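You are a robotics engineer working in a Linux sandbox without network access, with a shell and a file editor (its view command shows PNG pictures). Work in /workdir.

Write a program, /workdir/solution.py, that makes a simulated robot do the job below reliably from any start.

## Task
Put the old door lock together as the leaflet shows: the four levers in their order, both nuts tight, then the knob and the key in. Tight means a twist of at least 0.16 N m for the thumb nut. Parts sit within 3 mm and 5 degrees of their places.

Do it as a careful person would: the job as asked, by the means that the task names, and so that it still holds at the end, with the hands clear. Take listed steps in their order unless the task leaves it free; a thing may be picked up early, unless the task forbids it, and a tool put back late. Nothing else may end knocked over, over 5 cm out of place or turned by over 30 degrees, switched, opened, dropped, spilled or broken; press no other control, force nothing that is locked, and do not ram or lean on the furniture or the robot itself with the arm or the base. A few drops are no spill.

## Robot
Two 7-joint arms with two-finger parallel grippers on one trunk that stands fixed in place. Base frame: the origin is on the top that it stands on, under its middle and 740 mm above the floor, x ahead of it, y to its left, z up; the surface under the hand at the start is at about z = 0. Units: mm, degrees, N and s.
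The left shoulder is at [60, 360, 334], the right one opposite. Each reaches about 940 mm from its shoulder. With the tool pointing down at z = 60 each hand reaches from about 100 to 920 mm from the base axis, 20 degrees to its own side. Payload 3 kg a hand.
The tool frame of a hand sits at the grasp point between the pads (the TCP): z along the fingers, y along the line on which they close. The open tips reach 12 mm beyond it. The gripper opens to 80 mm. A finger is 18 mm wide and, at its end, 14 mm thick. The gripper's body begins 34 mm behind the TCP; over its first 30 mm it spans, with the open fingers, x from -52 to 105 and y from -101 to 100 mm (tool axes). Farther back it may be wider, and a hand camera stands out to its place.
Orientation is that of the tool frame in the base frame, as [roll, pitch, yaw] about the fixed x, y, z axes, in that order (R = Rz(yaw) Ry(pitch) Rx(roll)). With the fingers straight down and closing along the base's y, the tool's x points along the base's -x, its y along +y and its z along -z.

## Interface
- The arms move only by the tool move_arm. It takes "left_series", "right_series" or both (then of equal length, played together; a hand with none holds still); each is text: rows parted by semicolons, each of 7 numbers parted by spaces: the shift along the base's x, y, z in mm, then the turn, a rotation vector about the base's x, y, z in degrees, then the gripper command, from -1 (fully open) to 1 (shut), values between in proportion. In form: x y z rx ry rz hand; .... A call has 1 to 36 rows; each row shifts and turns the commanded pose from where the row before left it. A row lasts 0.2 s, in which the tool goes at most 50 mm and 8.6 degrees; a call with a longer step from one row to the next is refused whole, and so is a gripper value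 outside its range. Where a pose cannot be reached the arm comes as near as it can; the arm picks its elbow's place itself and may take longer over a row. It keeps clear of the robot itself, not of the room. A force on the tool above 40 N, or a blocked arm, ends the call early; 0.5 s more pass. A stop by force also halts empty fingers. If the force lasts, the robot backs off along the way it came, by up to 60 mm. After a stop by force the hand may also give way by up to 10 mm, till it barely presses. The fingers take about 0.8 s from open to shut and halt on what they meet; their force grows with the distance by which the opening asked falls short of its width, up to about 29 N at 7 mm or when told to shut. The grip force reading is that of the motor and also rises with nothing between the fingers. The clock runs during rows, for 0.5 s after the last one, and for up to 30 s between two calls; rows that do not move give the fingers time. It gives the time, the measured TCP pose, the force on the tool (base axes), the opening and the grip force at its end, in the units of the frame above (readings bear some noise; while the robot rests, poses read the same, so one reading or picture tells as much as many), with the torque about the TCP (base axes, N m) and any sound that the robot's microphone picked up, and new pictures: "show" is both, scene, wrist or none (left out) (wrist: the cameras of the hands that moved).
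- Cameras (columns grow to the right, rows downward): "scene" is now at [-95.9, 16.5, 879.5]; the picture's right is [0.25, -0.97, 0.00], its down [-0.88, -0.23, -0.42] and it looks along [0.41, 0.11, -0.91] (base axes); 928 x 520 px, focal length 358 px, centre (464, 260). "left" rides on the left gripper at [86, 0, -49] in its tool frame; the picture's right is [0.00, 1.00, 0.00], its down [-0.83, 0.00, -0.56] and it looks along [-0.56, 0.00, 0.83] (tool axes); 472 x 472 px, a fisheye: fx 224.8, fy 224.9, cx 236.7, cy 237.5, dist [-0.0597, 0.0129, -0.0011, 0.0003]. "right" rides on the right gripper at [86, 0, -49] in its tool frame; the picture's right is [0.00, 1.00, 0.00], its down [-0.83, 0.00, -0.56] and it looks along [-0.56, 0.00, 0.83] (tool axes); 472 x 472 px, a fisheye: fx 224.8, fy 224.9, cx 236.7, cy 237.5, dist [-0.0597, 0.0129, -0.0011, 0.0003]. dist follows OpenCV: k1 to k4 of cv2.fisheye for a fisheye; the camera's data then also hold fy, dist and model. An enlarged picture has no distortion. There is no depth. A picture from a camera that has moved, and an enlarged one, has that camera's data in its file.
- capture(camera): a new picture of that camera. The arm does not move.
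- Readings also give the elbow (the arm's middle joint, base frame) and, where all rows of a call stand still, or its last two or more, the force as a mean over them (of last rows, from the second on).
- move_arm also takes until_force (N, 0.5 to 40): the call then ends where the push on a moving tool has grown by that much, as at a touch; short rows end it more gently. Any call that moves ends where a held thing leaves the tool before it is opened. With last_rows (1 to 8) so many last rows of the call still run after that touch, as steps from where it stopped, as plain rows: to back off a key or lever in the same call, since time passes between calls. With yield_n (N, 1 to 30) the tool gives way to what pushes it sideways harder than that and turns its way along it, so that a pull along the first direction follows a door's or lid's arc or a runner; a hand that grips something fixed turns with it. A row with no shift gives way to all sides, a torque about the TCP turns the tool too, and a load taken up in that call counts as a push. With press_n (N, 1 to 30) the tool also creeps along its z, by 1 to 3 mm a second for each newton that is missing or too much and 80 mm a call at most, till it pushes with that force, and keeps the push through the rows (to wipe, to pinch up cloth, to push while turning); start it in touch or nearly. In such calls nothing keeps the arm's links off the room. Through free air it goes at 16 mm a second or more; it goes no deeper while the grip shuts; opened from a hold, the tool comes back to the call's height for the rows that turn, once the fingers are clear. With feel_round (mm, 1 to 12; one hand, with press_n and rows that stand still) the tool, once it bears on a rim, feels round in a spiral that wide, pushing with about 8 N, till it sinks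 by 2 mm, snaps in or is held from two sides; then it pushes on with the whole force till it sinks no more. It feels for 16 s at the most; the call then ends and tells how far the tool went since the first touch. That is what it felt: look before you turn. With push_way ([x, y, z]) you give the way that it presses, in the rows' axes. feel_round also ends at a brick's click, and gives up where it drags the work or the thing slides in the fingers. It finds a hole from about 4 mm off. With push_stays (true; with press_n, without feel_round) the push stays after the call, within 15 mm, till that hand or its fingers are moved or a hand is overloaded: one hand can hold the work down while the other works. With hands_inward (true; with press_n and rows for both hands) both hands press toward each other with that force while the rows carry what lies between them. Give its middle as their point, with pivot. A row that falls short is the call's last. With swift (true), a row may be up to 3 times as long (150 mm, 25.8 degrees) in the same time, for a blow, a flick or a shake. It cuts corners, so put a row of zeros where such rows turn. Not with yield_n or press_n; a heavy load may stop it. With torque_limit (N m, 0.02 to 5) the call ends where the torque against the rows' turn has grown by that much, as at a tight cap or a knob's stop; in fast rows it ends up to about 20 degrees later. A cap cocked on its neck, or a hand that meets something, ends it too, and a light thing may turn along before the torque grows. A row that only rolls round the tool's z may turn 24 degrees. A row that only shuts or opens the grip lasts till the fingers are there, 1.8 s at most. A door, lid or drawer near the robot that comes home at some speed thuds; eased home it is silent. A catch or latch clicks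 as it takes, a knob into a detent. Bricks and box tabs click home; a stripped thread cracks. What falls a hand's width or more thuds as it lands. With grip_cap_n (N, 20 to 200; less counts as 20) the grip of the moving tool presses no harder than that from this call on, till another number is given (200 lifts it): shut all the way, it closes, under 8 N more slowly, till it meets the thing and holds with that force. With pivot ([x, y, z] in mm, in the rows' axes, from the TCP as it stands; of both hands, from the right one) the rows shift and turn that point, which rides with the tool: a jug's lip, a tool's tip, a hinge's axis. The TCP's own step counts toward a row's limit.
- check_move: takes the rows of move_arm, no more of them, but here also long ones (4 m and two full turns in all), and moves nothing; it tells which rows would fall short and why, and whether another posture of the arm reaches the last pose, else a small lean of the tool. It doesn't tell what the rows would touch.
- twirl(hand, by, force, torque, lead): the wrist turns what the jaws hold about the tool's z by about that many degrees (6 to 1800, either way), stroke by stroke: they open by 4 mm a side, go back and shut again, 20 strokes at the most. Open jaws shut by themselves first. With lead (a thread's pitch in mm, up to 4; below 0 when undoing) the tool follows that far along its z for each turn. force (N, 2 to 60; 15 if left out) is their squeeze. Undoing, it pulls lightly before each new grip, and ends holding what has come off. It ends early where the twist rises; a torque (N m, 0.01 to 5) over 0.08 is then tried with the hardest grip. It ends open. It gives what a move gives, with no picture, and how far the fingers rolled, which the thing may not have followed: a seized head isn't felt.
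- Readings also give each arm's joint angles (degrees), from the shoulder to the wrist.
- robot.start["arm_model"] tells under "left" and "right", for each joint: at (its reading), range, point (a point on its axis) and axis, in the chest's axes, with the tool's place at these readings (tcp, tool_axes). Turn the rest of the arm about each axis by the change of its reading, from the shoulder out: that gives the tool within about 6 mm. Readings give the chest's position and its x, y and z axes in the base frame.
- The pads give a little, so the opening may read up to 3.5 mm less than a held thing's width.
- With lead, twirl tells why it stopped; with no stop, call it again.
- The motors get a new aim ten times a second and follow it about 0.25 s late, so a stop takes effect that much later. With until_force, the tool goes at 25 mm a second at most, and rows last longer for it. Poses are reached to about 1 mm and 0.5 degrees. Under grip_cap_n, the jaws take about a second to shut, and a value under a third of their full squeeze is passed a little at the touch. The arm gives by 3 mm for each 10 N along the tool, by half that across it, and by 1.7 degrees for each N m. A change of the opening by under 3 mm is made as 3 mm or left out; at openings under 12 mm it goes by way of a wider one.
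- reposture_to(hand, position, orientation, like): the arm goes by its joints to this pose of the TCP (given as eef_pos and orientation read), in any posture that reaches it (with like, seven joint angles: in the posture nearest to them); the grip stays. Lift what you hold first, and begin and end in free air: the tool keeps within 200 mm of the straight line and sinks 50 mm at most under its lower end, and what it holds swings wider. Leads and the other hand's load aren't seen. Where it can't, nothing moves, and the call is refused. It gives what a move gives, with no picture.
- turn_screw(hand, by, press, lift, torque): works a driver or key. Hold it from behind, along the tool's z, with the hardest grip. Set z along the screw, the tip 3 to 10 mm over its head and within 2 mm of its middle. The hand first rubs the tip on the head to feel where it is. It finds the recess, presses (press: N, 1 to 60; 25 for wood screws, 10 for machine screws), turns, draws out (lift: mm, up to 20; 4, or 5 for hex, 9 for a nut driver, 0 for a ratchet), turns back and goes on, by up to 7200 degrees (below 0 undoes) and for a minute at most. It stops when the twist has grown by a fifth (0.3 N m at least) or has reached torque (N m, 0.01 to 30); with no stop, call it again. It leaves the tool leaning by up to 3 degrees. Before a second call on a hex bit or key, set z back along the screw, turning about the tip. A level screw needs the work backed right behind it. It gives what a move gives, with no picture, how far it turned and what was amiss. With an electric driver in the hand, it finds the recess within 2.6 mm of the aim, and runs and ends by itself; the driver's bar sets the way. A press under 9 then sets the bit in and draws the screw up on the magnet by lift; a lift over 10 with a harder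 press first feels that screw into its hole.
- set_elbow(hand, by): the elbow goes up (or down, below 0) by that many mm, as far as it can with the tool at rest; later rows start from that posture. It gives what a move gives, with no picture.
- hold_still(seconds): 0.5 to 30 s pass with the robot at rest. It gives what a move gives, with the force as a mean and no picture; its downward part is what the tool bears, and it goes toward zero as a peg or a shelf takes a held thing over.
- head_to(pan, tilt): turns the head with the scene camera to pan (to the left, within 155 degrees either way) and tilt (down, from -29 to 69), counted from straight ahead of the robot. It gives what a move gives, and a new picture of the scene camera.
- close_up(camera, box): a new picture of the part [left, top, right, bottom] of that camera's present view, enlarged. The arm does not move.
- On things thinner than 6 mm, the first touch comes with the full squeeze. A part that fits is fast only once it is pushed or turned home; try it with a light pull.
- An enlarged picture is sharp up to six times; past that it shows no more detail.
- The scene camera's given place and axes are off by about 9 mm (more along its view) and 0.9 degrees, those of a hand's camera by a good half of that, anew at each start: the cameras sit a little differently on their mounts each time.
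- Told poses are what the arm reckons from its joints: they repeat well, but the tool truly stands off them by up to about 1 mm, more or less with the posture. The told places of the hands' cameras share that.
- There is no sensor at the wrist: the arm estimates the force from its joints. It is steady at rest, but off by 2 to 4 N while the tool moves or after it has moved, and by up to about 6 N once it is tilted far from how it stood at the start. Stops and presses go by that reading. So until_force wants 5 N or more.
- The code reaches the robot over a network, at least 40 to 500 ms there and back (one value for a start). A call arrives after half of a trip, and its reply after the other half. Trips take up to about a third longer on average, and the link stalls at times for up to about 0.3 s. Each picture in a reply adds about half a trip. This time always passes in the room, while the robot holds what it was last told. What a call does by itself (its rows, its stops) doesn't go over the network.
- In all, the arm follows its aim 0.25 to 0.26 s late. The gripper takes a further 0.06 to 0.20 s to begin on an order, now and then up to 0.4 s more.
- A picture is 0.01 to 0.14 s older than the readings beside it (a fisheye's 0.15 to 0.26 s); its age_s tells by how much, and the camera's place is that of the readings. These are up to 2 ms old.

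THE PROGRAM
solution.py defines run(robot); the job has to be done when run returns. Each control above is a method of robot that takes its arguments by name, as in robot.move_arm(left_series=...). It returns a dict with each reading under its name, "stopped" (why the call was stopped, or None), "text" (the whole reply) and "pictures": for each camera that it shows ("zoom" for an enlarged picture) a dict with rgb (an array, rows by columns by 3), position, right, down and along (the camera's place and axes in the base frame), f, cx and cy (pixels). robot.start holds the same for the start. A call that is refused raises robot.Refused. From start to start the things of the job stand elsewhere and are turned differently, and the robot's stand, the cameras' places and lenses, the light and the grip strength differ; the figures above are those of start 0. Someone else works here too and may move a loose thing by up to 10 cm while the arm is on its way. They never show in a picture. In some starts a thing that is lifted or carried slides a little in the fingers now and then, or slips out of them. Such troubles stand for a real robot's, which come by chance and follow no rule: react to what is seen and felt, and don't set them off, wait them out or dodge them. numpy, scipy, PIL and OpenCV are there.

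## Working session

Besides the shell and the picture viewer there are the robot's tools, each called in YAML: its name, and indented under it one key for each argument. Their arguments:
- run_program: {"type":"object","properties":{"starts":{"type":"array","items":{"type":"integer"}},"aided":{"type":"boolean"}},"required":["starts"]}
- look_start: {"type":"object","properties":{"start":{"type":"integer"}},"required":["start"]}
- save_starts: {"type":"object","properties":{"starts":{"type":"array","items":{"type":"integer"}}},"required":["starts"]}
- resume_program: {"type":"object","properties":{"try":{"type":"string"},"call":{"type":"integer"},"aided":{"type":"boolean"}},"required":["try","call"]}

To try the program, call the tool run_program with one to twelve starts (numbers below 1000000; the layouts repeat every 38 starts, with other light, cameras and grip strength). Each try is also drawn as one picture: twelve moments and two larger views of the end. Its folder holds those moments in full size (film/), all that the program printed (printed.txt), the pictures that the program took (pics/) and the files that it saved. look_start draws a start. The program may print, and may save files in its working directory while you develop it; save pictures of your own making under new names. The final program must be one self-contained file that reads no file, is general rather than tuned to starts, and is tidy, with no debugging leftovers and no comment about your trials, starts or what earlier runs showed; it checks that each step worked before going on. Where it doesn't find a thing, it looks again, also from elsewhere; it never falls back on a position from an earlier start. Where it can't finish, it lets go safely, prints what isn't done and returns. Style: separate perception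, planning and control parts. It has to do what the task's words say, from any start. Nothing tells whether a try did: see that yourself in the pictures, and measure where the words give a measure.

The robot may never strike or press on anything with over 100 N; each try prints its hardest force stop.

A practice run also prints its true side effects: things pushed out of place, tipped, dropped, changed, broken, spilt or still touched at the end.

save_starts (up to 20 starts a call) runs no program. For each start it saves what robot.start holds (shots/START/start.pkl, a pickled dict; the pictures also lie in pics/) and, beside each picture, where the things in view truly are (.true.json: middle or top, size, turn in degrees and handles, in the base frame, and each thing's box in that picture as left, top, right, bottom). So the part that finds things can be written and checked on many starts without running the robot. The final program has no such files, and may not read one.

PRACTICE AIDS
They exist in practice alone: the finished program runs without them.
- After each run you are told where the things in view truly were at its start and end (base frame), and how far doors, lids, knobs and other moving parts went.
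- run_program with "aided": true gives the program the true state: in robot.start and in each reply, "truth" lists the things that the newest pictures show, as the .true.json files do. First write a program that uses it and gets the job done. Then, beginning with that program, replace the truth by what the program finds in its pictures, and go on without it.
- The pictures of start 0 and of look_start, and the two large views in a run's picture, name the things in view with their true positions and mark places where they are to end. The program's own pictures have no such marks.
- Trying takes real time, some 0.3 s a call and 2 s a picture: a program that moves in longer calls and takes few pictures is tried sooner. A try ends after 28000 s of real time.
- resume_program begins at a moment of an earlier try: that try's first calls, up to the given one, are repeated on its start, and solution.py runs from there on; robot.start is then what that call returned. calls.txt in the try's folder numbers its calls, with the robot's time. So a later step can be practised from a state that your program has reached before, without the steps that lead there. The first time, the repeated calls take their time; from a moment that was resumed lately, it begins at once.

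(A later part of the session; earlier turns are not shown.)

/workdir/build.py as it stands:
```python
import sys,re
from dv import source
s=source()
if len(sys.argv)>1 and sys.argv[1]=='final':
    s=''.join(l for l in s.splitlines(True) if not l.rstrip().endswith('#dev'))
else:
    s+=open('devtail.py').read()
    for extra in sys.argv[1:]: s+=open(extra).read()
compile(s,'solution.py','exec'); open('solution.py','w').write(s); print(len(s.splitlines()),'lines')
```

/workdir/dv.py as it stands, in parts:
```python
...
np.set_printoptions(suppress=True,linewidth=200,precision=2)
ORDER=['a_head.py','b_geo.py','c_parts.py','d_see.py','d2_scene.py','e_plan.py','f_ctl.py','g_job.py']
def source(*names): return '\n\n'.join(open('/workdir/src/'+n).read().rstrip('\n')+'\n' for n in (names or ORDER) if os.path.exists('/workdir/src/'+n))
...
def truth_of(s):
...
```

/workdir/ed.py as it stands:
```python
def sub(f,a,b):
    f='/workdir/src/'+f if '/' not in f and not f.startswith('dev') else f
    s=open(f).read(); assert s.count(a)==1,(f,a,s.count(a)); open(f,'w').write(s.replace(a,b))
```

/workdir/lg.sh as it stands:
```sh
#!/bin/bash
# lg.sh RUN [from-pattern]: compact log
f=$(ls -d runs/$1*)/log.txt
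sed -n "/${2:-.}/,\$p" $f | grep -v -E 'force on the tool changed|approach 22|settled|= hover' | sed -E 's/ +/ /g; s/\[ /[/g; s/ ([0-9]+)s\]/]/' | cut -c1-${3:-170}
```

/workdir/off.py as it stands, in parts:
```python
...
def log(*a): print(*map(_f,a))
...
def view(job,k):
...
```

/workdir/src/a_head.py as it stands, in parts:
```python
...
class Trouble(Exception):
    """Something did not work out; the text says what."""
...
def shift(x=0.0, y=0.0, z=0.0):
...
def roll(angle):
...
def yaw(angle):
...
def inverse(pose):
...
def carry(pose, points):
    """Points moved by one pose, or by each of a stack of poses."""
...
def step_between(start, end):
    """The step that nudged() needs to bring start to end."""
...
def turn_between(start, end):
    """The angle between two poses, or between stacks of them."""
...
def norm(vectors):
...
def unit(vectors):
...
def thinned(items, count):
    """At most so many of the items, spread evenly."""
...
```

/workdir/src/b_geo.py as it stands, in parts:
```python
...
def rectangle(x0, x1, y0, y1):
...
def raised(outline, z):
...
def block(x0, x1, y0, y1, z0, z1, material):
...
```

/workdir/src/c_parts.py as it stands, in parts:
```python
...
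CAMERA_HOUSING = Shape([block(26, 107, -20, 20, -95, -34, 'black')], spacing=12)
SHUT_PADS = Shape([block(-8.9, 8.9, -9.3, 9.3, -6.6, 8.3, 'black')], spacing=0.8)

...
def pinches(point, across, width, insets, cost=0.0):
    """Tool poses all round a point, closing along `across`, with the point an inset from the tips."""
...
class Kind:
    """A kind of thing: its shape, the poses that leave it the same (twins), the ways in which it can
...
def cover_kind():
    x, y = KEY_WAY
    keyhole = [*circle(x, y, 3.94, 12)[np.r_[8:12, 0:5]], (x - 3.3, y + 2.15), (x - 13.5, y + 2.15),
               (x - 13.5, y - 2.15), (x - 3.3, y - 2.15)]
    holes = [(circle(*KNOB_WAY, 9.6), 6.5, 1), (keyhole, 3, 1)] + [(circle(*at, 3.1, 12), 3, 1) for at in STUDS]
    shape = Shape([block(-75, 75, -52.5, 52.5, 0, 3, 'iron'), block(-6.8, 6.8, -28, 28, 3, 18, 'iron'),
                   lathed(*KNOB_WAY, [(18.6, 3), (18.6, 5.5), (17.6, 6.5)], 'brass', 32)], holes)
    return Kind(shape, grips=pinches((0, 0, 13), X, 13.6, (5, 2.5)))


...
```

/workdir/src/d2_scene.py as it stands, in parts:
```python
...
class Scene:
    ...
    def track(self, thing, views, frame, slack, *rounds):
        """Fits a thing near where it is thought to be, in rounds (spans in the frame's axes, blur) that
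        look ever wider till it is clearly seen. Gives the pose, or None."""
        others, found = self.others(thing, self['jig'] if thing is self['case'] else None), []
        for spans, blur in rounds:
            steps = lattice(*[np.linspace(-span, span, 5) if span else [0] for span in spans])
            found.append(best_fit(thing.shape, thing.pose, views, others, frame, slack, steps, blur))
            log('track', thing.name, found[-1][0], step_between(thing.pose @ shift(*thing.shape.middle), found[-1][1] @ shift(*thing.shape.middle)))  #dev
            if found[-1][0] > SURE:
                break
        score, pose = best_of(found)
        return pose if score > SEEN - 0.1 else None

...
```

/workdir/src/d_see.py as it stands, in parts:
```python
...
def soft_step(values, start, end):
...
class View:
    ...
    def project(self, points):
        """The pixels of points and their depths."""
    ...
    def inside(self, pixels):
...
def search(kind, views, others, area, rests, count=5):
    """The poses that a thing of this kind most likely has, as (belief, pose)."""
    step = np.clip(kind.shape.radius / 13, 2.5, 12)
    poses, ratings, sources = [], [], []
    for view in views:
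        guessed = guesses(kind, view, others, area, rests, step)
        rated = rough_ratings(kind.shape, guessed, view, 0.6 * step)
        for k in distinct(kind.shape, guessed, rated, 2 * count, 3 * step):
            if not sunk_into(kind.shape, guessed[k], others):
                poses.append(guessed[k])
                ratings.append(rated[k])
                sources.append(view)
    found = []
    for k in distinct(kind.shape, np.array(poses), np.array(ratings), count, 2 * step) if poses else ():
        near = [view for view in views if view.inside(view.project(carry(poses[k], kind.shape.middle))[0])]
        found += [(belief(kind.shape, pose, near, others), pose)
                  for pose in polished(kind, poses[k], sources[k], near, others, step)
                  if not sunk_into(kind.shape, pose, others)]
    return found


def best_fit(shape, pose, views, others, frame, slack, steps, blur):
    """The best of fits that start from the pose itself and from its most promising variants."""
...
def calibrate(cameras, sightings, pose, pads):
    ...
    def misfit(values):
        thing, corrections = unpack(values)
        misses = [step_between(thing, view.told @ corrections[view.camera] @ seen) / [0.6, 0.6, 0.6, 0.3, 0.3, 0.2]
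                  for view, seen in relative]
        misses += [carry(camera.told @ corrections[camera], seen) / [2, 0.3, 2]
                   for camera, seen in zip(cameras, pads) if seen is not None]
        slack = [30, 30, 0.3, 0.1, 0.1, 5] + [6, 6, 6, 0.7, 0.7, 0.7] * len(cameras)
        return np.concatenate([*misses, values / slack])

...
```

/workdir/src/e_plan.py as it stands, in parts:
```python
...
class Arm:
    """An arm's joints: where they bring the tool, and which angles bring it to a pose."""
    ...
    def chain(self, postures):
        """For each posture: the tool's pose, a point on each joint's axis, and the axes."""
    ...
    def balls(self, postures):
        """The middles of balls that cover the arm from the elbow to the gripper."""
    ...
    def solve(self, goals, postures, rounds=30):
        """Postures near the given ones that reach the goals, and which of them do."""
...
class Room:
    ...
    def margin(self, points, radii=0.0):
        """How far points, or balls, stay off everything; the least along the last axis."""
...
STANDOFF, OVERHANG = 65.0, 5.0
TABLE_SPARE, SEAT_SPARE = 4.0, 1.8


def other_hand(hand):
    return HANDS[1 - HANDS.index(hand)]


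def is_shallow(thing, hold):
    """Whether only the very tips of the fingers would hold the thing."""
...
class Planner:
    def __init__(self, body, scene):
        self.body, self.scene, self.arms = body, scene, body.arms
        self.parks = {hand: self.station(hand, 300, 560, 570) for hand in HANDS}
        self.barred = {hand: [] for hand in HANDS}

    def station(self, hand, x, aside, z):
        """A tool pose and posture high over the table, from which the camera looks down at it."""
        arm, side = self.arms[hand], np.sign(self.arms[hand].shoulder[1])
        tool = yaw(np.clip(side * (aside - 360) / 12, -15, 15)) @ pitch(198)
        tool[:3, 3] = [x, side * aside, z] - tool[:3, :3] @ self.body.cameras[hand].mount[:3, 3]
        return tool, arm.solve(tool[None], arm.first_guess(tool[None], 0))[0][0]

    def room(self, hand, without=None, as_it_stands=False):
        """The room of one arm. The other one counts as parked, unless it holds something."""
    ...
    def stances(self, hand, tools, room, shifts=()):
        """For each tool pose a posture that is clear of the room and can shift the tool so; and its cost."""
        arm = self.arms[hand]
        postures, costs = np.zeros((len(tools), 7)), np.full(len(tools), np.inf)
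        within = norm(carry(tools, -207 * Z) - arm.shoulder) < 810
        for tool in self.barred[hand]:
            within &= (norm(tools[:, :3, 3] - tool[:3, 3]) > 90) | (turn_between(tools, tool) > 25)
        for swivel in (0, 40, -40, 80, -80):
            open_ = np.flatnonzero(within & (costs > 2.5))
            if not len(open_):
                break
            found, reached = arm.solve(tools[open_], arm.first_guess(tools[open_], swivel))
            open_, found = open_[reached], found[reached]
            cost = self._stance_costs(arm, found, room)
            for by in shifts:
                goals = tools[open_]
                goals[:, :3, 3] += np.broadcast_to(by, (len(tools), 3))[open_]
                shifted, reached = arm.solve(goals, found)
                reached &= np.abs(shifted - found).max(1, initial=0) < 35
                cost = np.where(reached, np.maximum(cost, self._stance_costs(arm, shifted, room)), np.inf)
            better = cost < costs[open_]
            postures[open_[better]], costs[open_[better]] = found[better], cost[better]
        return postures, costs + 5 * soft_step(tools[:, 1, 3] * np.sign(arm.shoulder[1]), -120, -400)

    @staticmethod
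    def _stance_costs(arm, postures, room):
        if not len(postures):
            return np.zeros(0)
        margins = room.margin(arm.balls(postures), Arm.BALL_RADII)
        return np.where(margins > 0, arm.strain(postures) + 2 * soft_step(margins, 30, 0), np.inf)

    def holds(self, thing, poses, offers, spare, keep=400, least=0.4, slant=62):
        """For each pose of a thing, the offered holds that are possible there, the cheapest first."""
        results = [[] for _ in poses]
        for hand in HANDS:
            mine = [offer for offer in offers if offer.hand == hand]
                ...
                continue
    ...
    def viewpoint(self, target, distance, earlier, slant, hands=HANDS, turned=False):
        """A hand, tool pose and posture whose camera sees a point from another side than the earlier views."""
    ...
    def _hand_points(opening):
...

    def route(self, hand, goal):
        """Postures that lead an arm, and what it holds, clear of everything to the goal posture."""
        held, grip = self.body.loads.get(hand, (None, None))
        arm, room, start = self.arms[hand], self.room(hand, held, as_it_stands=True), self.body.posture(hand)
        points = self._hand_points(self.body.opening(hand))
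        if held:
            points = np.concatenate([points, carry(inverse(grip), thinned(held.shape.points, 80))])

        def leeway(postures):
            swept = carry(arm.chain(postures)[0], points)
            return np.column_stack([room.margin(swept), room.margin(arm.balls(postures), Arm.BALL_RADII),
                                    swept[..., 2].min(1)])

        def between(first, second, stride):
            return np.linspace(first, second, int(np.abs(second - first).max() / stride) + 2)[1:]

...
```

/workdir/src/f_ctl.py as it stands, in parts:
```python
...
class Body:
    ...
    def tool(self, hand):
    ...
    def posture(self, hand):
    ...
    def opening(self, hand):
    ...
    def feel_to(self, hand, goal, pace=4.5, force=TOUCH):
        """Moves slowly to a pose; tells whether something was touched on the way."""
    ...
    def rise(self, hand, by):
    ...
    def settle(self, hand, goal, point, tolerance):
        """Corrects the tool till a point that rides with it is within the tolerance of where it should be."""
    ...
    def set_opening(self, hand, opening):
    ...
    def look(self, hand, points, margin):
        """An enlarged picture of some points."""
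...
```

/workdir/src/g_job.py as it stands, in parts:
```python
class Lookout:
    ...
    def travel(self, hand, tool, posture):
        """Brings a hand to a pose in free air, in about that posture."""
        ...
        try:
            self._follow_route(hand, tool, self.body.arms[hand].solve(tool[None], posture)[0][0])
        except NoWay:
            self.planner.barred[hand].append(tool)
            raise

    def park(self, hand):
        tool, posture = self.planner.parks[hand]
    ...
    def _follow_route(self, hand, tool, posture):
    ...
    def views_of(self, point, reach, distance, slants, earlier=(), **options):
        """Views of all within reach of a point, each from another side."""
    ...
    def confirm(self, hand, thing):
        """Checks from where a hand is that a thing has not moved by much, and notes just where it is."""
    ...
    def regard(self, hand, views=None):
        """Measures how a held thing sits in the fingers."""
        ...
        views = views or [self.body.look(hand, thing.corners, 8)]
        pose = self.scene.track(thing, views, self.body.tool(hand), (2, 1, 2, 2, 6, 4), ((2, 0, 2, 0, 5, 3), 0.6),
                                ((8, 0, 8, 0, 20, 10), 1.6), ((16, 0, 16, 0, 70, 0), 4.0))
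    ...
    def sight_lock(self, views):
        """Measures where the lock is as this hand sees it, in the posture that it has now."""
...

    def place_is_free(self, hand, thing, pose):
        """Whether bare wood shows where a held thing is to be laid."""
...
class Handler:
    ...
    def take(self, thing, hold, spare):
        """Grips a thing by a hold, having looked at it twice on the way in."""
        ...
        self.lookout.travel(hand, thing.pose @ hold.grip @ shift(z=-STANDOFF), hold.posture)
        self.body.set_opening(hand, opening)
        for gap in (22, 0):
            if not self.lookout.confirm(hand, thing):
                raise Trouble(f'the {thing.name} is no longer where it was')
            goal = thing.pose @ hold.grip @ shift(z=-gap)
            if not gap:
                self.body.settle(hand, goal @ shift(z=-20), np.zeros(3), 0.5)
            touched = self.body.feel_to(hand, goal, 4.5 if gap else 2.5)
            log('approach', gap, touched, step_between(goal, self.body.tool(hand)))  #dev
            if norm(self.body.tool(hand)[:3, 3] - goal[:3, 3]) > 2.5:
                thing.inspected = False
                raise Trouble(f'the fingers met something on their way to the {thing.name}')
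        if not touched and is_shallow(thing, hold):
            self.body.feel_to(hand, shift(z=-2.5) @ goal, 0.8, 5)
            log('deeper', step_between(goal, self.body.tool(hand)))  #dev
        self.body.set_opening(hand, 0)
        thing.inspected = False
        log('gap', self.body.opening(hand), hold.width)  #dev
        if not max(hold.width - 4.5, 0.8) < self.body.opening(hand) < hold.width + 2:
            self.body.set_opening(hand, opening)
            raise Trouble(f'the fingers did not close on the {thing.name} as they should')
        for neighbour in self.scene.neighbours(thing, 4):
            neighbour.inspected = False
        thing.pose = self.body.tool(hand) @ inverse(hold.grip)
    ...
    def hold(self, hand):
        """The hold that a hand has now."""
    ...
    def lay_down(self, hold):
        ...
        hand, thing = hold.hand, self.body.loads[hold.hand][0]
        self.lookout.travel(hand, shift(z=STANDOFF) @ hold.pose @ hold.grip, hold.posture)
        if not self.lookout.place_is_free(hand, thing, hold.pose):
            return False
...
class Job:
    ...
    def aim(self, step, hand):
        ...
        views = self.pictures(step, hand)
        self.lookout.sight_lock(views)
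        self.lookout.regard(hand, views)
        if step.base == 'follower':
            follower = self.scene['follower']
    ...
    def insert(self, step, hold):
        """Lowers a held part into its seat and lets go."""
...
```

View /tmp/a.png

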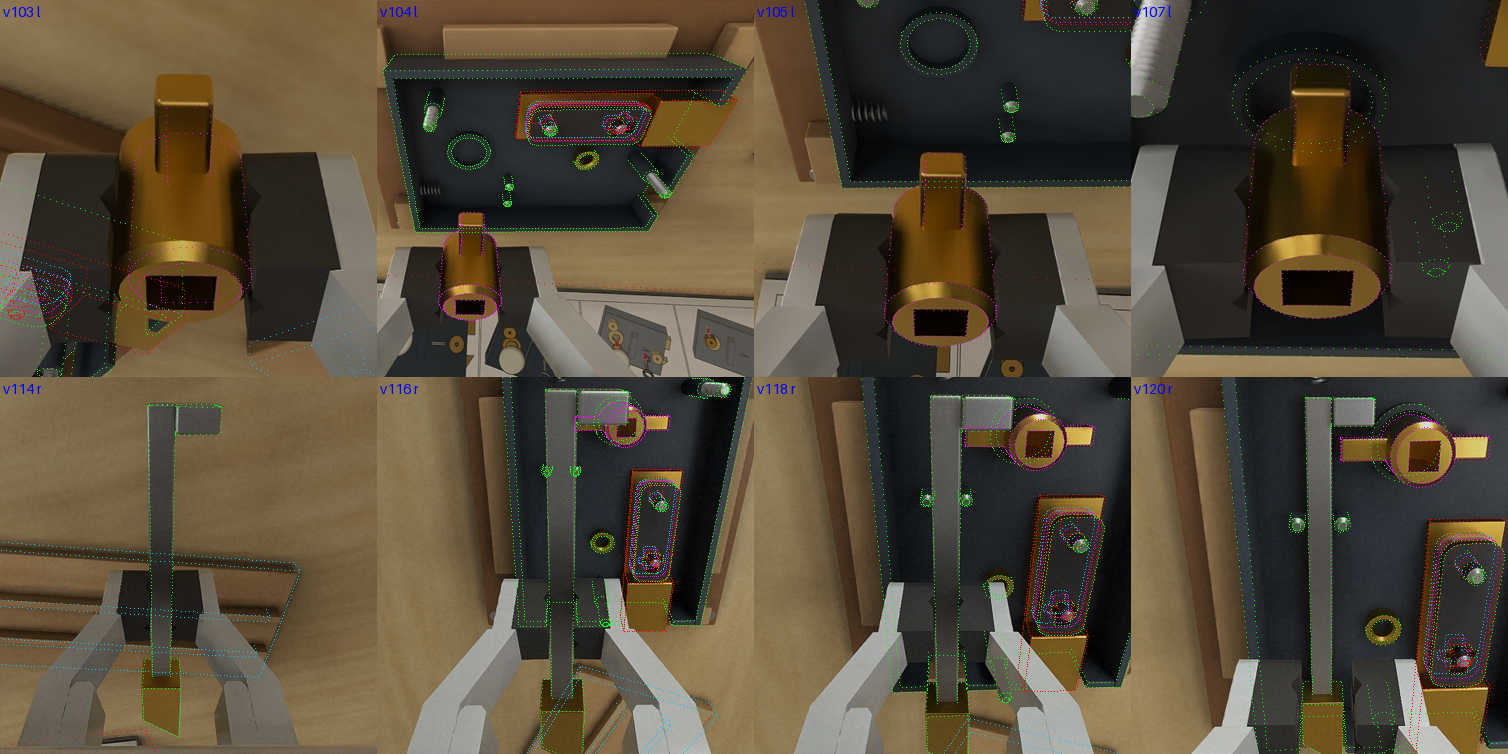

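```bash
cd /workdir; cat > /tmp/e.py <<'E'
import sys; sys.path.insert(0,'/workdir')
from ed import sub
sub('c_parts.py',"block(-8.9, 8.9, -9.3, 9.3, -6.6, 8.3, 'black')","block(-7.6, 10.2, -9.3, 9.3, -6.5, 8.4, 'black')")
sub('d_see.py',"seen) / [2, 0.3, 2]","seen) / [0.5, 0.08, 0.5]")
sub('d2_scene.py','''            found.append(best_fit(thing.shape, thing.pose, views, others, frame, slack, steps, blur))
''','''            score, pose = best_fit(thing.shape, thing.pose, views, others, frame, slack, steps, blur)
            moved = norm(carry(pose, thing.shape.corners) - thing.corners).mean()
            found.append((score - 0.12 * soft_step(moved, 2, 10), pose))
''')
sub('g_job.py',"(2, 1, 2, 2, 6, 4), ((2, 0, 2, 0, 5, 3), 0.6),","(2, 0.5, 2, 1, 6, 2), ((2, 0, 2, 0, 5, 3), 0.6),")
sub('e_plan.py','''        for tool in self.barred[hand]:
            within &= (norm(tools[:, :3, 3] - tool[:3, 3]) > 90) | (turn_between(tools, tool) > 25)
''','')
sub('e_plan.py','''        return postures, costs + 5 *''','''        for tool in self.failures[hand]:
            costs += 6 * ((norm(tools[:, :3, 3] - tool[:3, 3]) < 90) & (turn_between(tools, tool) < 25))
        return postures, costs + 5 *''')
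sub('e_plan.py',"self.barred = {hand","self.failures = {hand")
sub('e_plan.py','''    @staticmethod
    def _stance_costs(arm, postures, room):
        if not len(postures):
            return np.zeros(0)
        margins = room.margin(arm.balls(postures), Arm.BALL_RADII)
''','''    def _stance_costs(self, arm, postures, room):
        if not len(postures):
            return np.zeros(0)
        margins = room.margin(arm.balls(postures), Arm.BALL_RADII)
        outline = carry(arm.chain(postures)[0], GRIPPER_OUTLINE)
        for other in self.arms.values():
            off_foot = norm((outline - other.shoulder)[..., :2]) - FOOT_KEEP_OUT
            margins = np.minimum(margins, np.where(outline[..., 2] < other.shoulder[2], off_foot, np.inf).min(1))
''')
sub('e_plan.py','''TABLE_SPARE, SEAT_SPARE = 4.0, 1.8
''','''TABLE_SPARE, SEAT_SPARE = 4.0, 1.8
# The robot keeps the body of a gripper this far from the axes of its arms' feet.
FOOT_KEEP_OUT = 111.0
GRIPPER_OUTLINE = np.concatenate([raised(np.array([(0, 101), (0, -101), (-52, 0), (105, 0), *rectangle(-22, 22, -90, 90)]), z)
                                  for z in (-36, -64, -95)])
''')
sub('g_job.py','''        try:
            self._follow_route(hand, tool, self.body.arms[hand].solve(tool[None], posture)[0][0])
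        except NoWay:
            self.planner.barred[hand].append(tool)
            raise
''','''        with self.planner.attempt(hand, tool):
            self._follow_route(hand, tool, self.body.arms[hand].solve(tool[None], posture)[0][0])
''')
sub('e_plan.py','''    def station(self''','''    @contextlib.contextmanager
    def attempt(self, hand, tool):
        """Makes a tool pose, and those like it, less welcome if something goes wrong there."""
        try:
            yield
        except Trouble:
            self.failures[hand].append(tool)
            raise

    def station(self''')
sub('g_job.py','''        self.body.set_opening(hand, opening)
        for gap in (22, 0):
            if not self.lookout.confirm(hand, thing):
                raise Trouble(f'the {thing.name} is no longer where it was')
            goal = thing.pose @ hold.grip @ shift(z=-gap)
            if not gap:
                self.body.settle(hand, goal @ shift(z=-20), np.zeros(3), 0.5)
            touched = self.body.feel_to(hand, goal, 4.5 if gap else 2.5)
            log('approach', gap, touched, step_between(goal, self.body.tool(hand)))  #dev
            if norm(self.body.tool(hand)[:3, 3] - goal[:3, 3]) > 2.5:
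                thing.inspected = False
                raise Trouble(f'the fingers met something on their way to the {thing.name}')
        if not touched and is_shallow(thing, hold):
            self.body.feel_to(hand, shift(z=-2.5) @ goal, 0.8, 5)
            log('deeper', step_between(goal, self.body.tool(hand)))  #dev
        self.body.set_opening(hand, 0)
        thing.inspected = False
        log('gap', self.body.opening(hand), hold.width)  #dev
        if not max(hold.width - 4.5, 0.8) < self.body.opening(hand) < hold.width + 2:
            self.body.set_opening(hand, opening)
            raise Trouble(f'the fingers did not close on the {thing.name} as they should')
''','''        self.body.set_opening(hand, opening)
        for gap in (22, 0):
            if not self.lookout.confirm(hand, thing):
                raise Trouble(f'the {thing.name} is no longer where it was')
            goal = thing.pose @ hold.grip @ shift(z=-gap)
            if not gap:
                self.body.settle(hand, goal @ shift(z=-20), np.zeros(3), 0.5)
            touched = self.body.feel_to(hand, goal, 4.5 if gap else 2.5)
            log('approach', gap, touched, step_between(goal, self.body.tool(hand)))  #dev
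            with self.planner.attempt(hand, goal):
                if norm(self.body.tool(hand)[:3, 3] - goal[:3, 3]) > 2.5:
                    raise Trouble(f'the fingers do not get to the {thing.name}')
        if not touched and is_shallow(thing, hold):
            self.body.feel_to(hand, shift(z=-2.5) @ goal, 0.8, 5)
            log('deeper', step_between(goal, self.body.tool(hand)))  #dev
        self.body.set_opening(hand, 0)
        thing.inspected = False
        log('gap', self.body.opening(hand), hold.width)  #dev
        with self.planner.attempt(hand, goal):
            if not max(hold.width - 4.5, 0.8) < self.body.opening(hand) < hold.width + 2:
                self.body.set_opening(hand, opening)
                raise Trouble(f'the fingers did not close on the {thing.name} as they should')
''')
sub('d_see.py',"        near = [view for view in views if view.inside(view.project(carry(poses[k], kind.shape.middle))[0])]","        near = [view for view in views\n                if view is sources[k] or view.inside(view.project(carry(poses[k], kind.shape.middle))[0])]")
sub('c_parts.py',"return Kind(shape, grips=pinches((0, 0, 13), X, 13.6, (5, 2.5)))","return Kind(shape, grips=pinches((0, 0, 13), X, 13.6, (5, 2.5)) + pinches((0, 0, 13), Y, 56, (5, 2.5), 2))")
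E
python3 /tmp/e.py; python3 resume.py 024_start27 344
```

```text
2182 lines
runs/024_start27 runs/024_start27/state_344_cover.pkl
```

resume_program:
  try: "runs/024_start27"
  call: 344
  aided: true

```text
start 27: the program ran to its end; ended at 1142 s after 283 calls; force stops 0; side effects: none; picture: runs/026_start27/film.png
truly, at the start (base frame, mm): dead bolt middle [332.0, 173.0, 26.0], turned 73.0 degrees; brass lock lever middle [396.0, 380.0, 16.0], turned -23.0 degrees; steel lock lever middle [357.0, 287.0, 16.0], turned -23.0 degrees; copper lock lever middle [415.0, 426.0, 16.0], turned -23.0 degrees; black lock lever middle [376.0, 333.0, 16.0], turned -23.0 degrees; latch bolt middle [294.0, 399.0, 11.0], turned 162.0 degrees; brass follower middle [197.0, 14.0, 11.0], turned 120.0 degrees; lock cover middle [179.0, -194.0, 9.0], turned -138.0 degrees; white door knob middle [205.0, -339.0, 33.0], turned -142.0 degrees; iron door key middle [481.0, -317.0, 43.0], turned -101.0 degrees; thumb nut middle [392.0, -263.0, 8.0], turned 171.0 degrees; thumb nut middle [412.0, -175.0, 8.0], turned 73.0 degrees; leaflet middle [634.0, 63.0, 133.0], turned -96.0 degrees; lock parts board middle [368.0, 310.0, 8.0], turned -113.0 degrees; knob block middle [490.0, -270.0, 13.0], turned -101.0 degrees; lock case middle [350.0, 0.0, 30.0], turned -90.0 degrees
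truly, at the end (base frame, mm): dead bolt middle [328.0, 37.0, 24.0], turned -90.0 degrees; brass lock lever middle [329.0, 19.0, 20.0], turned -90.0 degrees; steel lock lever middle [329.0, 19.0, 23.0], turned -90.0 degrees; copper lock lever middle [328.0, 20.0, 25.0], turned -89.0 degrees; black lock lever middle [329.0, 19.0, 28.0], turned -90.0 degrees; latch bolt middle [374.0, 18.0, 22.0], turned -90.0 degrees; brass follower middle [350.0, -39.0, 27.0], turned 91.0 degrees; lock cover middle [150.0, -160.0, 9.0], turned -31.0 degrees; white door knob middle [205.0, -339.0, 33.0], turned -142.0 degrees; iron door key middle [481.0, -317.0, 43.0], turned -101.0 degrees; thumb nut middle [392.0, -263.0, 8.0], turned 171.0 degrees; thumb nut middle [412.0, -175.0, 8.0], turned 73.0 degrees
Stopped, because the cover does not come to its place (the lock case is not seen where it should be). Not done: cover, first nut, second nut, knob, key.
```

```bash
cd /workdir; ./lg.sh 026 . 150 | head -60
```

```text
[344 v0] ===== cover
[344 v0] sits? cover [-171.02 -194.3 -34.3 0.03 -0.01 -48.33]
[344 v0] plan cover seat left <0.0 0.0 20.0 | 180.0 0.0 180.0> 3.68 3.68 [77.64 35.07 0.01 121.18 0. 23.74 -60.21] [50.87 19.62 0.02 143.28 0.04 17.07
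[351 v1] track cover 0.76 [-3.28 0.11 0.21 -0.08 -0.21 0.1 ]
[353 v2] track cover 0.79 [-0.1 0.31 0.28 -0.15 -0.24 0.04]
[356 v2] approach 0 False [-0.09 -0.03 0.5 -0.07 -0.07 -0.1 ]
[357 v2] gap 55.90 56
[359 v3] track cover 0.76 [-0.41 -0.02 -0.11 0.34 0.32 0.08]
[359 v3] then seat <-0.3 0.2 20.1 | 179.5 -0.0 179.9> <352.6 0.3 34.3 | 0.0 -0.0 -89.5>
[362 v5] track case 0.00 [0.63 -0.07 0.35 -0.27 -0.01 0.49]
[362 v5] track case 0.00 [0.63 -0.07 0.35 -0.27 -0.01 0.49]
[362 v5] TROUBLE the lock case is not seen where it should be
[366 v6] place 0 20
[367 v7] track cover 0.77 [-0.52 0.3 -0.26 -0.28 -0.43 -0.01]
[369 v7] set down True <149.1 -161.5 0.0 | -0.1 -0.1 -90.0>
[375 v9] refine cover 0.84 <150.2 -161.3 -0.2 | -0.2 -0.2 -89.9> [0.84 0.83 0.59 0.39 0.35 0.35]
[375 v9] sits? cover [-202.32 -161.62 -34.3 0.03 0.01 -0.36]
[375 v9] plan cover seat left <0.0 0.0 20.0 | 180.0 0.0 90.0> 1.59 1.59 [80.19 31.31 0.01 129.11 0. 19.57 -99.68] [50.87 19.61 0.02 143.29 0.04 17.06 
[378 v10] track cover 0.84 [0.08 0.36 0.2 -0.1 -0.04 -0.07]
[380 v11] track cover 0.85 [-0.11 0.14 0.19 -0.12 0.01 -0.23]
[385 v11] approach 0 False [0.26 0.11 0.6 0. 0.1 -0.03]
[386 v11] gap 13.90 13.60
[388 v12] track cover 0.72 [-0.06 0.52 -0.38 0.03 0.34 0.29]
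[388 v12] then seat <0.5 -0.0 20.4 | 180.0 -0.3 89.7> <352.6 0.3 34.3 | 0.0 -0.0 -89.5>
[391 v14] track case 0.00 [-0.28 0.61 -0.42 0.08 -0.05 0.15]
[391 v14] track case 0.00 [-0.28 0.61 -0.42 0.08 -0.05 0.15]
[391 v14] TROUBLE the lock case is not seen where it should be
[395 v15] place 0 78
[396 v16] track cover 0.69 [-0.25 0.24 0.16 -0.02 -0.08 0.07]
[396 v16] track cover 0.69 [-0.25 0.24 0.16 -0.02 -0.08 0.07]
[396 v16] track cover 0.71 [-0.56 0.45 0.1 -0.12 -0.22 0.32]
[398 v16] set down True <149.4 -159.3 0.1 | -0.1 0.0 0.1>
[404 v18] refine cover 0.80 <150.7 -159.6 -0.3 | -0.1 0.1 -0.0> [0.8 0.73 0.69 0.56 0.56 0.35]
[404 v18] sits? cover [-201.91 -159.89 -34.3 0.02 0.03 89.47]
[404 v18] plan cover seat left <0.0 0.0 20.0 | 180.0 0.0 90.0> 1.06 1.06 [80.11 31.16 0.01 129.43 0. 19.4 -9.93] [50.87 19.61 0.02 143.29 0.04 17.06 -
[407 v19] track cover 0.84 [-0.62 0.11 0.35 -0.24 0.05 -0.03]
[409 v20] track cover 0.85 [-0.41 -0.18 0.46 0.02 -0.2 0.05]
[414 v20] approach 0 False [-0.04 0.25 -0.5 0.1 -0.2 -0.08]
[415 v20] gap 13.90 13.60
[417 v21] track cover 0.65 [-0.45 -0.49 0.76 0.02 0.21 0.18]
[417 v21] track cover 0.65 [-0.6 0.66 0.82 -0.29 0.15 0.17]
[417 v21] track cover 0.69 [-0.86 0.37 0.79 -0.18 0.01 0.55]
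[417 v21] then seat <0.9 -0.4 19.2 | 180.0 -0.2 89.4> <352.6 0.3 34.3 | 0.0 -0.0 -89.5>
[421 v23] track case 0.00 [-0.36 0.71 -0.43 0.05 0.1 -0.09]
[421 v23] track case 0.00 [-0.36 0.71 -0.43 0.05 0.1 -0.09]
[421 v23] TROUBLE the lock case is not seen where it should be
[425 v24] place 0 76
[426 v25] track cover 0.72 [-0.19 0.02 0.14 0.02 -0.02 0.11]
[428 v25] set down True <149.6 -160.3 0.6 | -0.1 -0.0 0.1>
[434 v27] refine cover 0.80 <150.8 -160.8 -0.2 | -0.1 0.2 -0.2> [0.8 0.75 0.63 0.56 0.56 0.35]
[434 v27] sits? cover [-201.78 -161.09 -34.3 0.02 0.03 89.31]
[434 v27] plan cover seat left <0.0 0.0 20.0 | 180.0 0.0 90.0> 1.02 1.03 [80.12 31.27 0.01 129.19 0. 19.53 -10.09] [50.87 19.61 0.02 143.29 0.04 17.06
[437 v28] track cover 0.85 [-0.76 -0.11 0.02 -0.06 0. -0.05]
[439 v29] track cover 0.86 [-0.29 -0.28 0.31 0.04 -0.18 0.1 ]
[442 v29] approach 0 False [-0.45 -0.04 0.1 -0.2 0. -0.14]
[443 v29] gap 13.90 13.60
[445 v30] track cover 0.69 [-0.53 0.02 -0.21 -0.15 0.07 0.19]
[445 v30] track cover 0.69 [-0.53 0.02 -0.21 -0.15 0.07 0.19]
[445 v30] track cover 0.72 [-1.02 0.26 -0.24 -0.26 -0.18 0.53]
[445 v30] then seat <1.1 -0.3 20.2 | -179.8 -0.3 89.5> <352.6 0.3 34.3 | 0.0 -0.0 -89.5>
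```

```bash
cd /workdir; python3 sv.py 026 3,4,12,13 4 0.8
```

```text
(no output)
```

View /tmp/a.png

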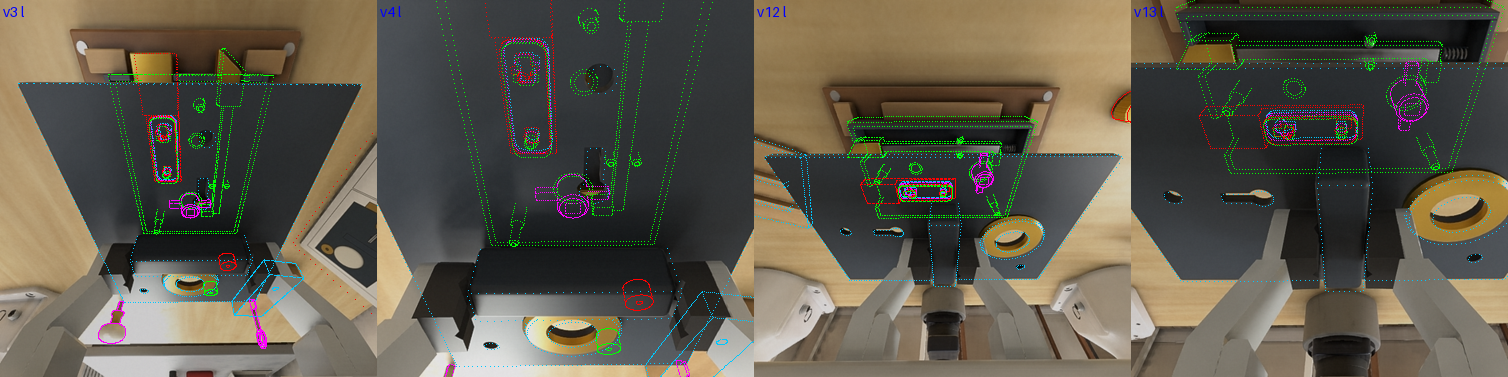

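```bash
cd /workdir; cat > /tmp/e.py <<'E'
import sys; sys.path.insert(0,'/workdir')
from ed import sub
sub('e_plan.py','''    def route(self, hand, goal):
        """Postures that lead an arm, and what it holds, clear of everything to the goal posture."""
        held, grip = self.body.loads.get(hand, (None, None))
        arm, room, start = self.arms[hand], self.room(hand, held, as_it_stands=True), self.body.posture(hand)
        points = self._hand_points(self.body.opening(hand))
        if held:
            points = np.concatenate([points, carry(inverse(grip), thinned(held.shape.points, 80))])

        def leeway(postures):
            swept = carry(arm.chain(postures)[0], points)
            return np.column_stack([room.margin(swept), room.margin(arm.balls(postures), Arm.BALL_RADII),
                                    swept[..., 2].min(1)])

''','''    def _leeway(self, hand):
        """A function of postures: how far the hand with its load and the arm stay off everything, and how high."""
        held, grip = self.body.loads.get(hand, (None, None))
        arm, room = self.arms[hand], self.room(hand, held, as_it_stands=True)
        points = self._hand_points(self.body.opening(hand))
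        if held:
            points = np.concatenate([points, carry(inverse(grip), thinned(held.shape.points, 80))])

        def leeway(postures):
            swept = carry(arm.chain(postures)[0], points)
            return np.column_stack([room.margin(swept), room.margin(arm.balls(postures), Arm.BALL_RADII),
                                    swept[..., 2].min(1)])
        return leeway

    def lookouts_past(self, hold):
        """Tool poses from which the camera sees past a wide thing in the hand to the place that it is brought to."""
        tool = hold.pose @ hold.grip
        ahead = unit(tool[:3, 0] * [1, 1, 0])
        tools = np.array([shift(*(up * Z - back * ahead)) @ tool for back, up in ((85, 70), (60, 110), (30, 150))])
        postures, reached = self.arms[hold.hand].solve(tools, hold.posture)
        return tools[reached & np.all(self._leeway(hold.hand)(postures)[:, :2] > [12, 2], 1)]

    def route(self, hand, goal):
        """Postures that lead an arm, and what it holds, clear of everything to the goal posture."""
        arm, leeway, start = self.arms[hand], self._leeway(hand), self.body.posture(hand)

''')
sub('g_job.py','''        self.lookout.sight_lock(views)
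        self.lookout.regard(hand, views)
''','''        if step.name != 'cover':
            self.lookout.sight_lock(views)
        self.lookout.regard(hand, views)
''')
sub('g_job.py','''        self.lookout.travel(hand, shift(z=STANDOFF) @ hold.pose @ hold.grip, hold.posture)
        body.feel_to(hand, shift(z=step.entry + 9)''','''        if step.name == 'cover':
            self.lookout.sight_lock_past(hold)
        self.lookout.travel(hand, shift(z=STANDOFF) @ hold.pose @ hold.grip, hold.posture)
        body.feel_to(hand, shift(z=step.entry + 9)''')
sub('g_job.py','''    def place_is_free(''','''    def sight_lock_past(self, hold):
        """The same from beside the lock, for a hand whose load would hide it from above."""
        for tool in self.planner.lookouts_past(hold):
            self.travel(hold.hand, tool, hold.posture)
            with contextlib.suppress(Trouble):
                return self.sight_lock([self.body.look(hold.hand, self.scene['case'].corners, 6)])

    def place_is_free(''')
E
python3 /tmp/e.py; python3 resume.py 024_start27 344
```

```text
2205 lines
runs/024_start27 runs/024_start27/state_344_cover.pkl
```

resume_program:
  try: "runs/024_start27"
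  call: 344
  aided: true

```text
start 27: the program ran to its end; ended at 781 s after 68 calls; force stops 0; side effects: none; picture: runs/027_start27/film.png
truly, at the start (base frame, mm): dead bolt middle [332.0, 173.0, 26.0], turned 73.0 degrees; brass lock lever middle [396.0, 380.0, 16.0], turned -23.0 degrees; steel lock lever middle [357.0, 287.0, 16.0], turned -23.0 degrees; copper lock lever middle [415.0, 426.0, 16.0], turned -23.0 degrees; black lock lever middle [376.0, 333.0, 16.0], turned -23.0 degrees; latch bolt middle [294.0, 399.0, 11.0], turned 162.0 degrees; brass follower middle [197.0, 14.0, 11.0], turned 120.0 degrees; lock cover middle [179.0, -194.0, 9.0], turned -138.0 degrees; white door knob middle [205.0, -339.0, 33.0], turned -142.0 degrees; iron door key middle [481.0, -317.0, 43.0], turned -101.0 degrees; thumb nut middle [392.0, -263.0, 8.0], turned 171.0 degrees; thumb nut middle [412.0, -175.0, 8.0], turned 73.0 degrees; leaflet middle [634.0, 63.0, 133.0], turned -96.0 degrees; lock parts board middle [368.0, 310.0, 8.0], turned -113.0 degrees; knob block middle [490.0, -270.0, 13.0], turned -101.0 degrees; lock case middle [350.0, 0.0, 30.0], turned -90.0 degrees
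truly, at the end (base frame, mm): dead bolt middle [328.0, 37.0, 24.0], turned -90.0 degrees; black lock lever middle [329.0, 19.0, 28.0], turned -90.0 degrees; latch bolt middle [374.0, 18.0, 22.0], turned -90.0 degrees; brass follower middle [350.0, -39.0, 27.0], turned 91.0 degrees; lock cover middle [351.0, 0.0, 43.0], turned -90.0 degrees; white door knob middle [205.0, -339.0, 33.0], turned -142.0 degrees; iron door key middle [481.0, -317.0, 43.0], turned -101.0 degrees; thumb nut middle [392.0, -263.0, 8.0], turned 171.0 degrees; thumb nut middle [188.0, 108.0, 8.0], turned -132.0 degrees
Stopped, because nuts are not written yet. Not done: first nut, second nut, knob, key.
```

```bash
cd /workdir; ./lg.sh 027 "then" 150 | head -50; ls runs/027*/state*
```

```text
[361 v3] then seat <-0.1 0.5 20.7 | -179.7 -0.5 -180.0> <352.6 0.3 34.3 | 0.0 -0.0 -89.5>
[363 v4] track case 0.00 [-0.01 0.09 0.13 0.01 -0. 0.01]
[363 v4] track case 0.00 [-0.01 0.09 0.13 0.01 -0. 0.01]
[365 v5] track case 0.34 [0.25 0.31 0.13 -0.01 0.01 0.05]
[365 v5] track case 0.54 [-3.19 0.34 -0.08 0.03 -0.07 0.03]
[368 v7] track cover 0.65 [-0.13 0.08 -0.23 0.26 -0.17 0.01]
[368 v7] track cover 0.67 [-0.48 0.12 0.33 0.64 -0.03 0.12]
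[368 v7] track cover 0.67 [-0.52 0.12 0.34 0.65 -0.04 0.1 ]
[371 v9] track cover 0.70 [-0.34 0.37 0.25 -0.16 0.11 0.09]
[371 v9] aim [0.28 0.18 -23.9 0.41 -0.07 -0.13] grip <0.3 1.3 20.1 | -179.8 -0.0 179.9>
[375 v9] press [0.42 0.12 -0.2 0.09 0.08 0.13] [-0.7, 0.0, -2.7]
[379 v11] track cover 0.75 [0.96 0.05 -0.71 -0.36 0.16 0.22]
[379 v11] sits? cover [0.96 0.05 -0.71 -0.36 0.16 0.22]
[379 v11] ===== first nut
[379 v11] sits? first nut [59.69 -233.7 -37.23 -0. 0.07 0.69]
[379 v11] plan first nut seat right <0.0 0.0 16.5 | 180.0 0.0 120.0> 1.32 1.32 [27.58 21.48 -0.01 153.03 -0.01 5.47 86.38] [54.96 24.43 -0.06 134.04 -
[385 v12] track first nut 0.65 [-0.77 -0.19 0.74 0.69 -1.34 -4.91]
[387 v13] track first nut 0.73 [-0.6 0.6 1.05 0.28 0.2 0.51]
[389 v13] approach 0 False [0.43 0.19 -0.3 0. -0.22 -0.4 ]
[390 v13] gap 23.50 24.70
[392 v14] track first nut 0.57 [1.11 -1.09 0.62 -0.31 0.57 1.47]
[392 v14] track first nut 0.52 [2.61 -4.54 -1.39 -1.95 0.31 11.36]
[392 v14] track first nut 0.46 [6.17 -11.21 -5.3 -4.5 -2.19 1.07]
[392 v14] then seat <-1.2 1.0 15.9 | 179.4 -0.0 118.5> <354.4 58.7 37.2 | -0.0 0.1 -179.5>
[396 v16] track cover 0.67 [2.98 0.03 0.62 0.1 -0.15 -0.19]
[396 v16] track cover 0.78 [3.5 -0.02 0.68 0.11 0.17 0.02]
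[396 v16] track first nut 0.33 [-1.73 3.02 -2.65 1.79 2.17 3.24]
[396 v16] track first nut 0.40 [-5.28 10.17 -6.64 2. -0.39 -0.19]
[396 v16] track first nut 0.48 [-5.28 11.75 -7.61 5.31 0.32 -1.33]
[399 v18] track cover 0.84 [-0.22 -0.19 0.07 0.37 -0.15 -0.17]
[399 v18] track first nut 0.68 [1.43 -0.49 0.42 0.33 1. -3.83]
[399 v18] track first nut 0.68 [1.96 -0.88 0.87 0.39 0.97 -5.59]
[399 v18] track first nut 0.68 [1.97 -1.02 0.93 0.32 0.92 -2.86]
[399 v18] aim [-2.77 1.18 -21.97 0.02 -0.93 -0.01] grip <-4.9 9.8 23.8 | 177.6 -5.5 122.8>
[405 v19] place 0 240
[406 v20] track first nut 0.61 [0.2 -0.44 0.47 -0.61 0.07 -0.31]
[406 v20] track first nut 0.58 [-0.48 3.31 -2.08 0.91 1.42 -0.45]
[406 v20] track first nut 0.61 [0.2 -0.44 0.47 -0.61 0.07 -0.31]
[408 v20] set down False <190.1 120.0 -3.1 | -0.2 -0.2 149.7>
[412 v20] ===== end
runs/027_start27/state_344_cover.pkl
runs/027_start27/state_374_hover_cover.pkl
runs/027_start27/state_379_first_nut.pkl
runs/027_start27/state_400_hover_first_nut.pkl
runs/027_start27/state_412_end.pkl
```

```bash
cd /workdir; python3 sv.py 027 3,4,12,13,15,17,14,19 4 0.8; grep -h "cal " runs/024_start27/log.txt | cut -c60-
```

```text
0.87 0.82] <351.0 -0.1 12.0 | 0.1 0.0 -89.6> <-1.7 2.3 10.6 | -0.1 0.6 -0.1> <0.0 -0.0 2.6 | 0.1 0.6 -0.3>
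```

View /tmp/a.png

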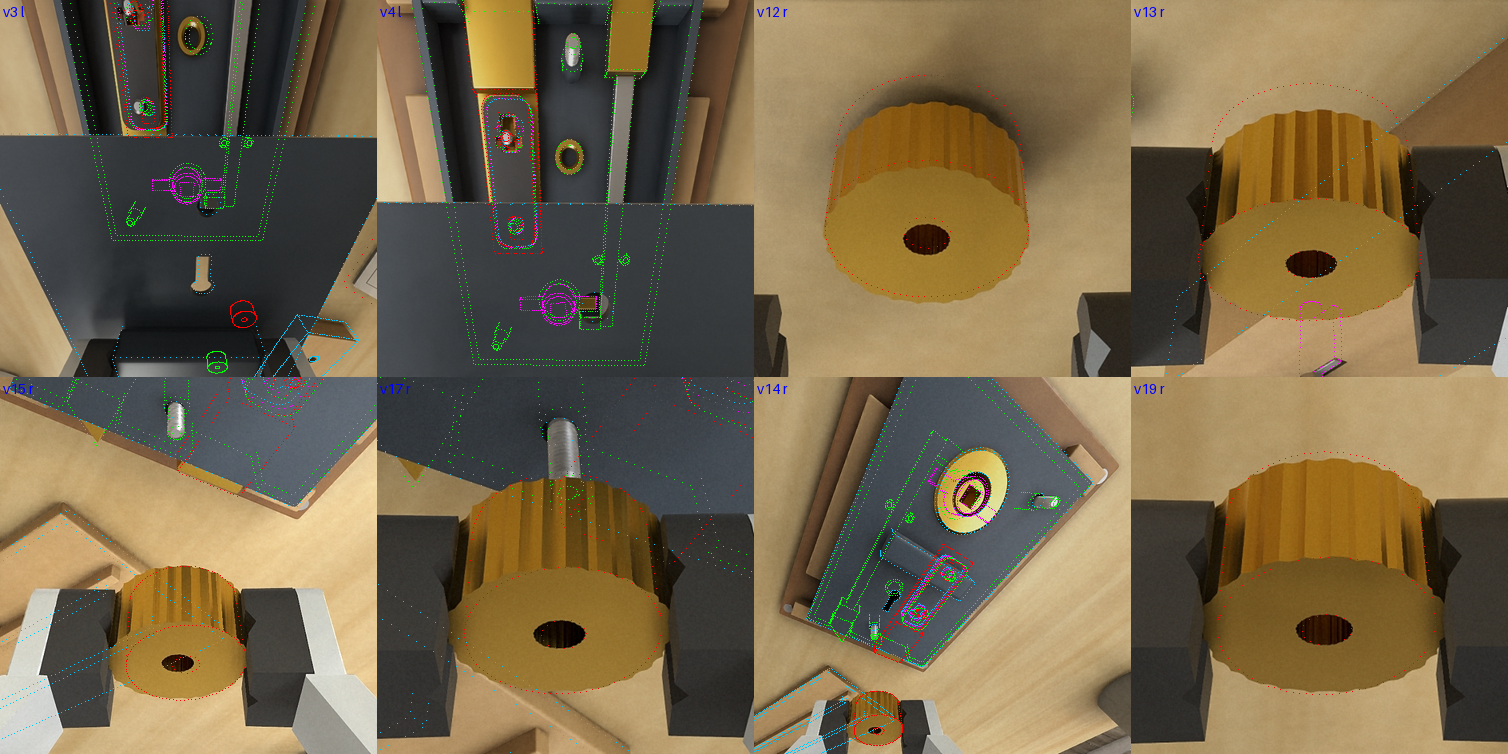

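```bash
cd /workdir; python3 - <<'E'
from dv import *
for n,t in truth_of(27):
    if n in('nut','key','knob'): print({k:v for k,v in t.items() if k not in('box',)})
E
cat > /tmp/x.py <<'E'

def experiment(job):
    b, L, P, S = job.body, job.lookout, job.planner, job.scene
    for name in ('first nut', 'key', 'knob'):
        th = S[name]
        L.views_of(th.middle, th.shape.radius + 3, 150, (75, 60), hands=['right'])
    th = S['first nut']
    takes, spare = P.takes(th); h = takes[0]; job.handler.take(th, h, spare); b.rise(h.hand, 60)
    tool = shift(330, 0, 300) @ yaw(0) @ roll(180 + 80 * (1 if h.hand == 'right' else -1))
    q, c = P.stances(h.hand, tool[None], P.room(h.hand, th)); log(c)
    if np.isfinite(c[0]):
        L.travel(h.hand, tool, q[0])
        o = other_hand(h.hand)
        for k in range(2):
            hand, t2, q2 = P.viewpoint(th.middle, 170, [], 70, hands=[o]); L.travel(o, t2, q2); b.look(o, th.middle, 25); P.failures[o] += [t2] * 3
E
python3 resume.py 027 379 /tmp/x.py
```

```text
{'name': 'white door knob', 'centre': [205.0, -339.0, 33.0], 'size': [49.0, 49.0, 65.0], 'yaw': -142.0, 'tilt': 0, 'foot_top_z': [0.0, 65.0]}
{'name': 'iron door key', 'centre': [481.0, -317.0, 43.0], 'size': [29.0, 8.0, 77.0], 'yaw': -101.0, 'tilt': 0, 'foot_top_z': [5.0, 82.0]}
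{'name': 'thumb nut', 'centre': [392.0, -263.0, 8.0], 'size': [25.0, 25.0, 15.0], 'yaw': 171.0, 'tilt': 0, 'foot_top_z': [0.0, 15.0]}
{'name': 'thumb nut', 'centre': [412.0, -175.0, 8.0], 'size': [25.0, 25.0, 15.0], 'yaw': 73.0, 'tilt': 0, 'foot_top_z': [0.0, 15.0]}
2220 lines
runs/027_start27 runs/027_start27/state_379_first_nut.pkl
```

resume_program:
  try: "runs/027_start27"
  call: 379
  aided: true

```text
start 27: the program ran to its end; ended at 790 s after 39 calls; force stops 0; side effects: lk nut1 is still touched; picture: runs/028_start27/film.png
truly, at the start (base frame, mm): dead bolt middle [332.0, 173.0, 26.0], turned 73.0 degrees; brass lock lever middle [396.0, 380.0, 16.0], turned -23.0 degrees; steel lock lever middle [357.0, 287.0, 16.0], turned -23.0 degrees; copper lock lever middle [415.0, 426.0, 16.0], turned -23.0 degrees; black lock lever middle [376.0, 333.0, 16.0], turned -23.0 degrees; latch bolt middle [294.0, 399.0, 11.0], turned 162.0 degrees; brass follower middle [197.0, 14.0, 11.0], turned 120.0 degrees; lock cover middle [179.0, -194.0, 9.0], turned -138.0 degrees; white door knob middle [205.0, -339.0, 33.0], turned -142.0 degrees; iron door key middle [481.0, -317.0, 43.0], turned -101.0 degrees; thumb nut middle [392.0, -263.0, 8.0], turned 171.0 degrees; thumb nut middle [412.0, -175.0, 8.0], turned 73.0 degrees; leaflet middle [634.0, 63.0, 133.0], turned -96.0 degrees; lock parts board middle [368.0, 310.0, 8.0], turned -113.0 degrees; knob block middle [490.0, -270.0, 13.0], turned -101.0 degrees; lock case middle [350.0, 0.0, 30.0], turned -90.0 degrees
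truly, at the end (base frame, mm): dead bolt middle [328.0, 37.0, 24.0], turned -90.0 degrees; black lock lever middle [329.0, 19.0, 28.0], turned -90.0 degrees; latch bolt middle [374.0, 18.0, 22.0], turned -90.0 degrees; brass follower middle [350.0, -39.0, 27.0], turned 91.0 degrees; lock cover middle [351.0, 0.0, 43.0], turned -90.0 degrees; white door knob middle [205.0, -339.0, 33.0], turned -142.0 degrees; iron door key middle [481.0, -317.0, 43.0], turned -101.0 degrees; thumb nut middle [392.0, -263.0, 8.0], turned 171.0 degrees; thumb nut middle [329.0, -9.0, 298.0], turned 23.0 degrees; lock case middle [350.0, 1.0, 30.0], turned -90.0 degrees; leaflet middle [634.0, 63.0, 133.0], turned -96.0 degrees; knob block middle [490.0, -270.0, 13.0], turned -101.0 degrees; lock parts board middle [368.0, 310.0, 8.0], turned -113.0 degrees
```

```bash
cd /workdir; ./lg.sh 028 | tail -5;  python3 sv.py 028 0-$(($(ls runs/028*/v/*.png | wc -l)-1)) 5 0.65
```

```text
[403 v8] track first nut 0.71 [0.59 0.3 0.86 -0.33 -0.41 -0.04]
[410 v8] approach 0 False [0.24 0.02 -0.2 0.13 -0.18 0.05]
[411 v8] gap 24.00 24.70
[412 v8] [5.06]
[418 v10] ===== end
```

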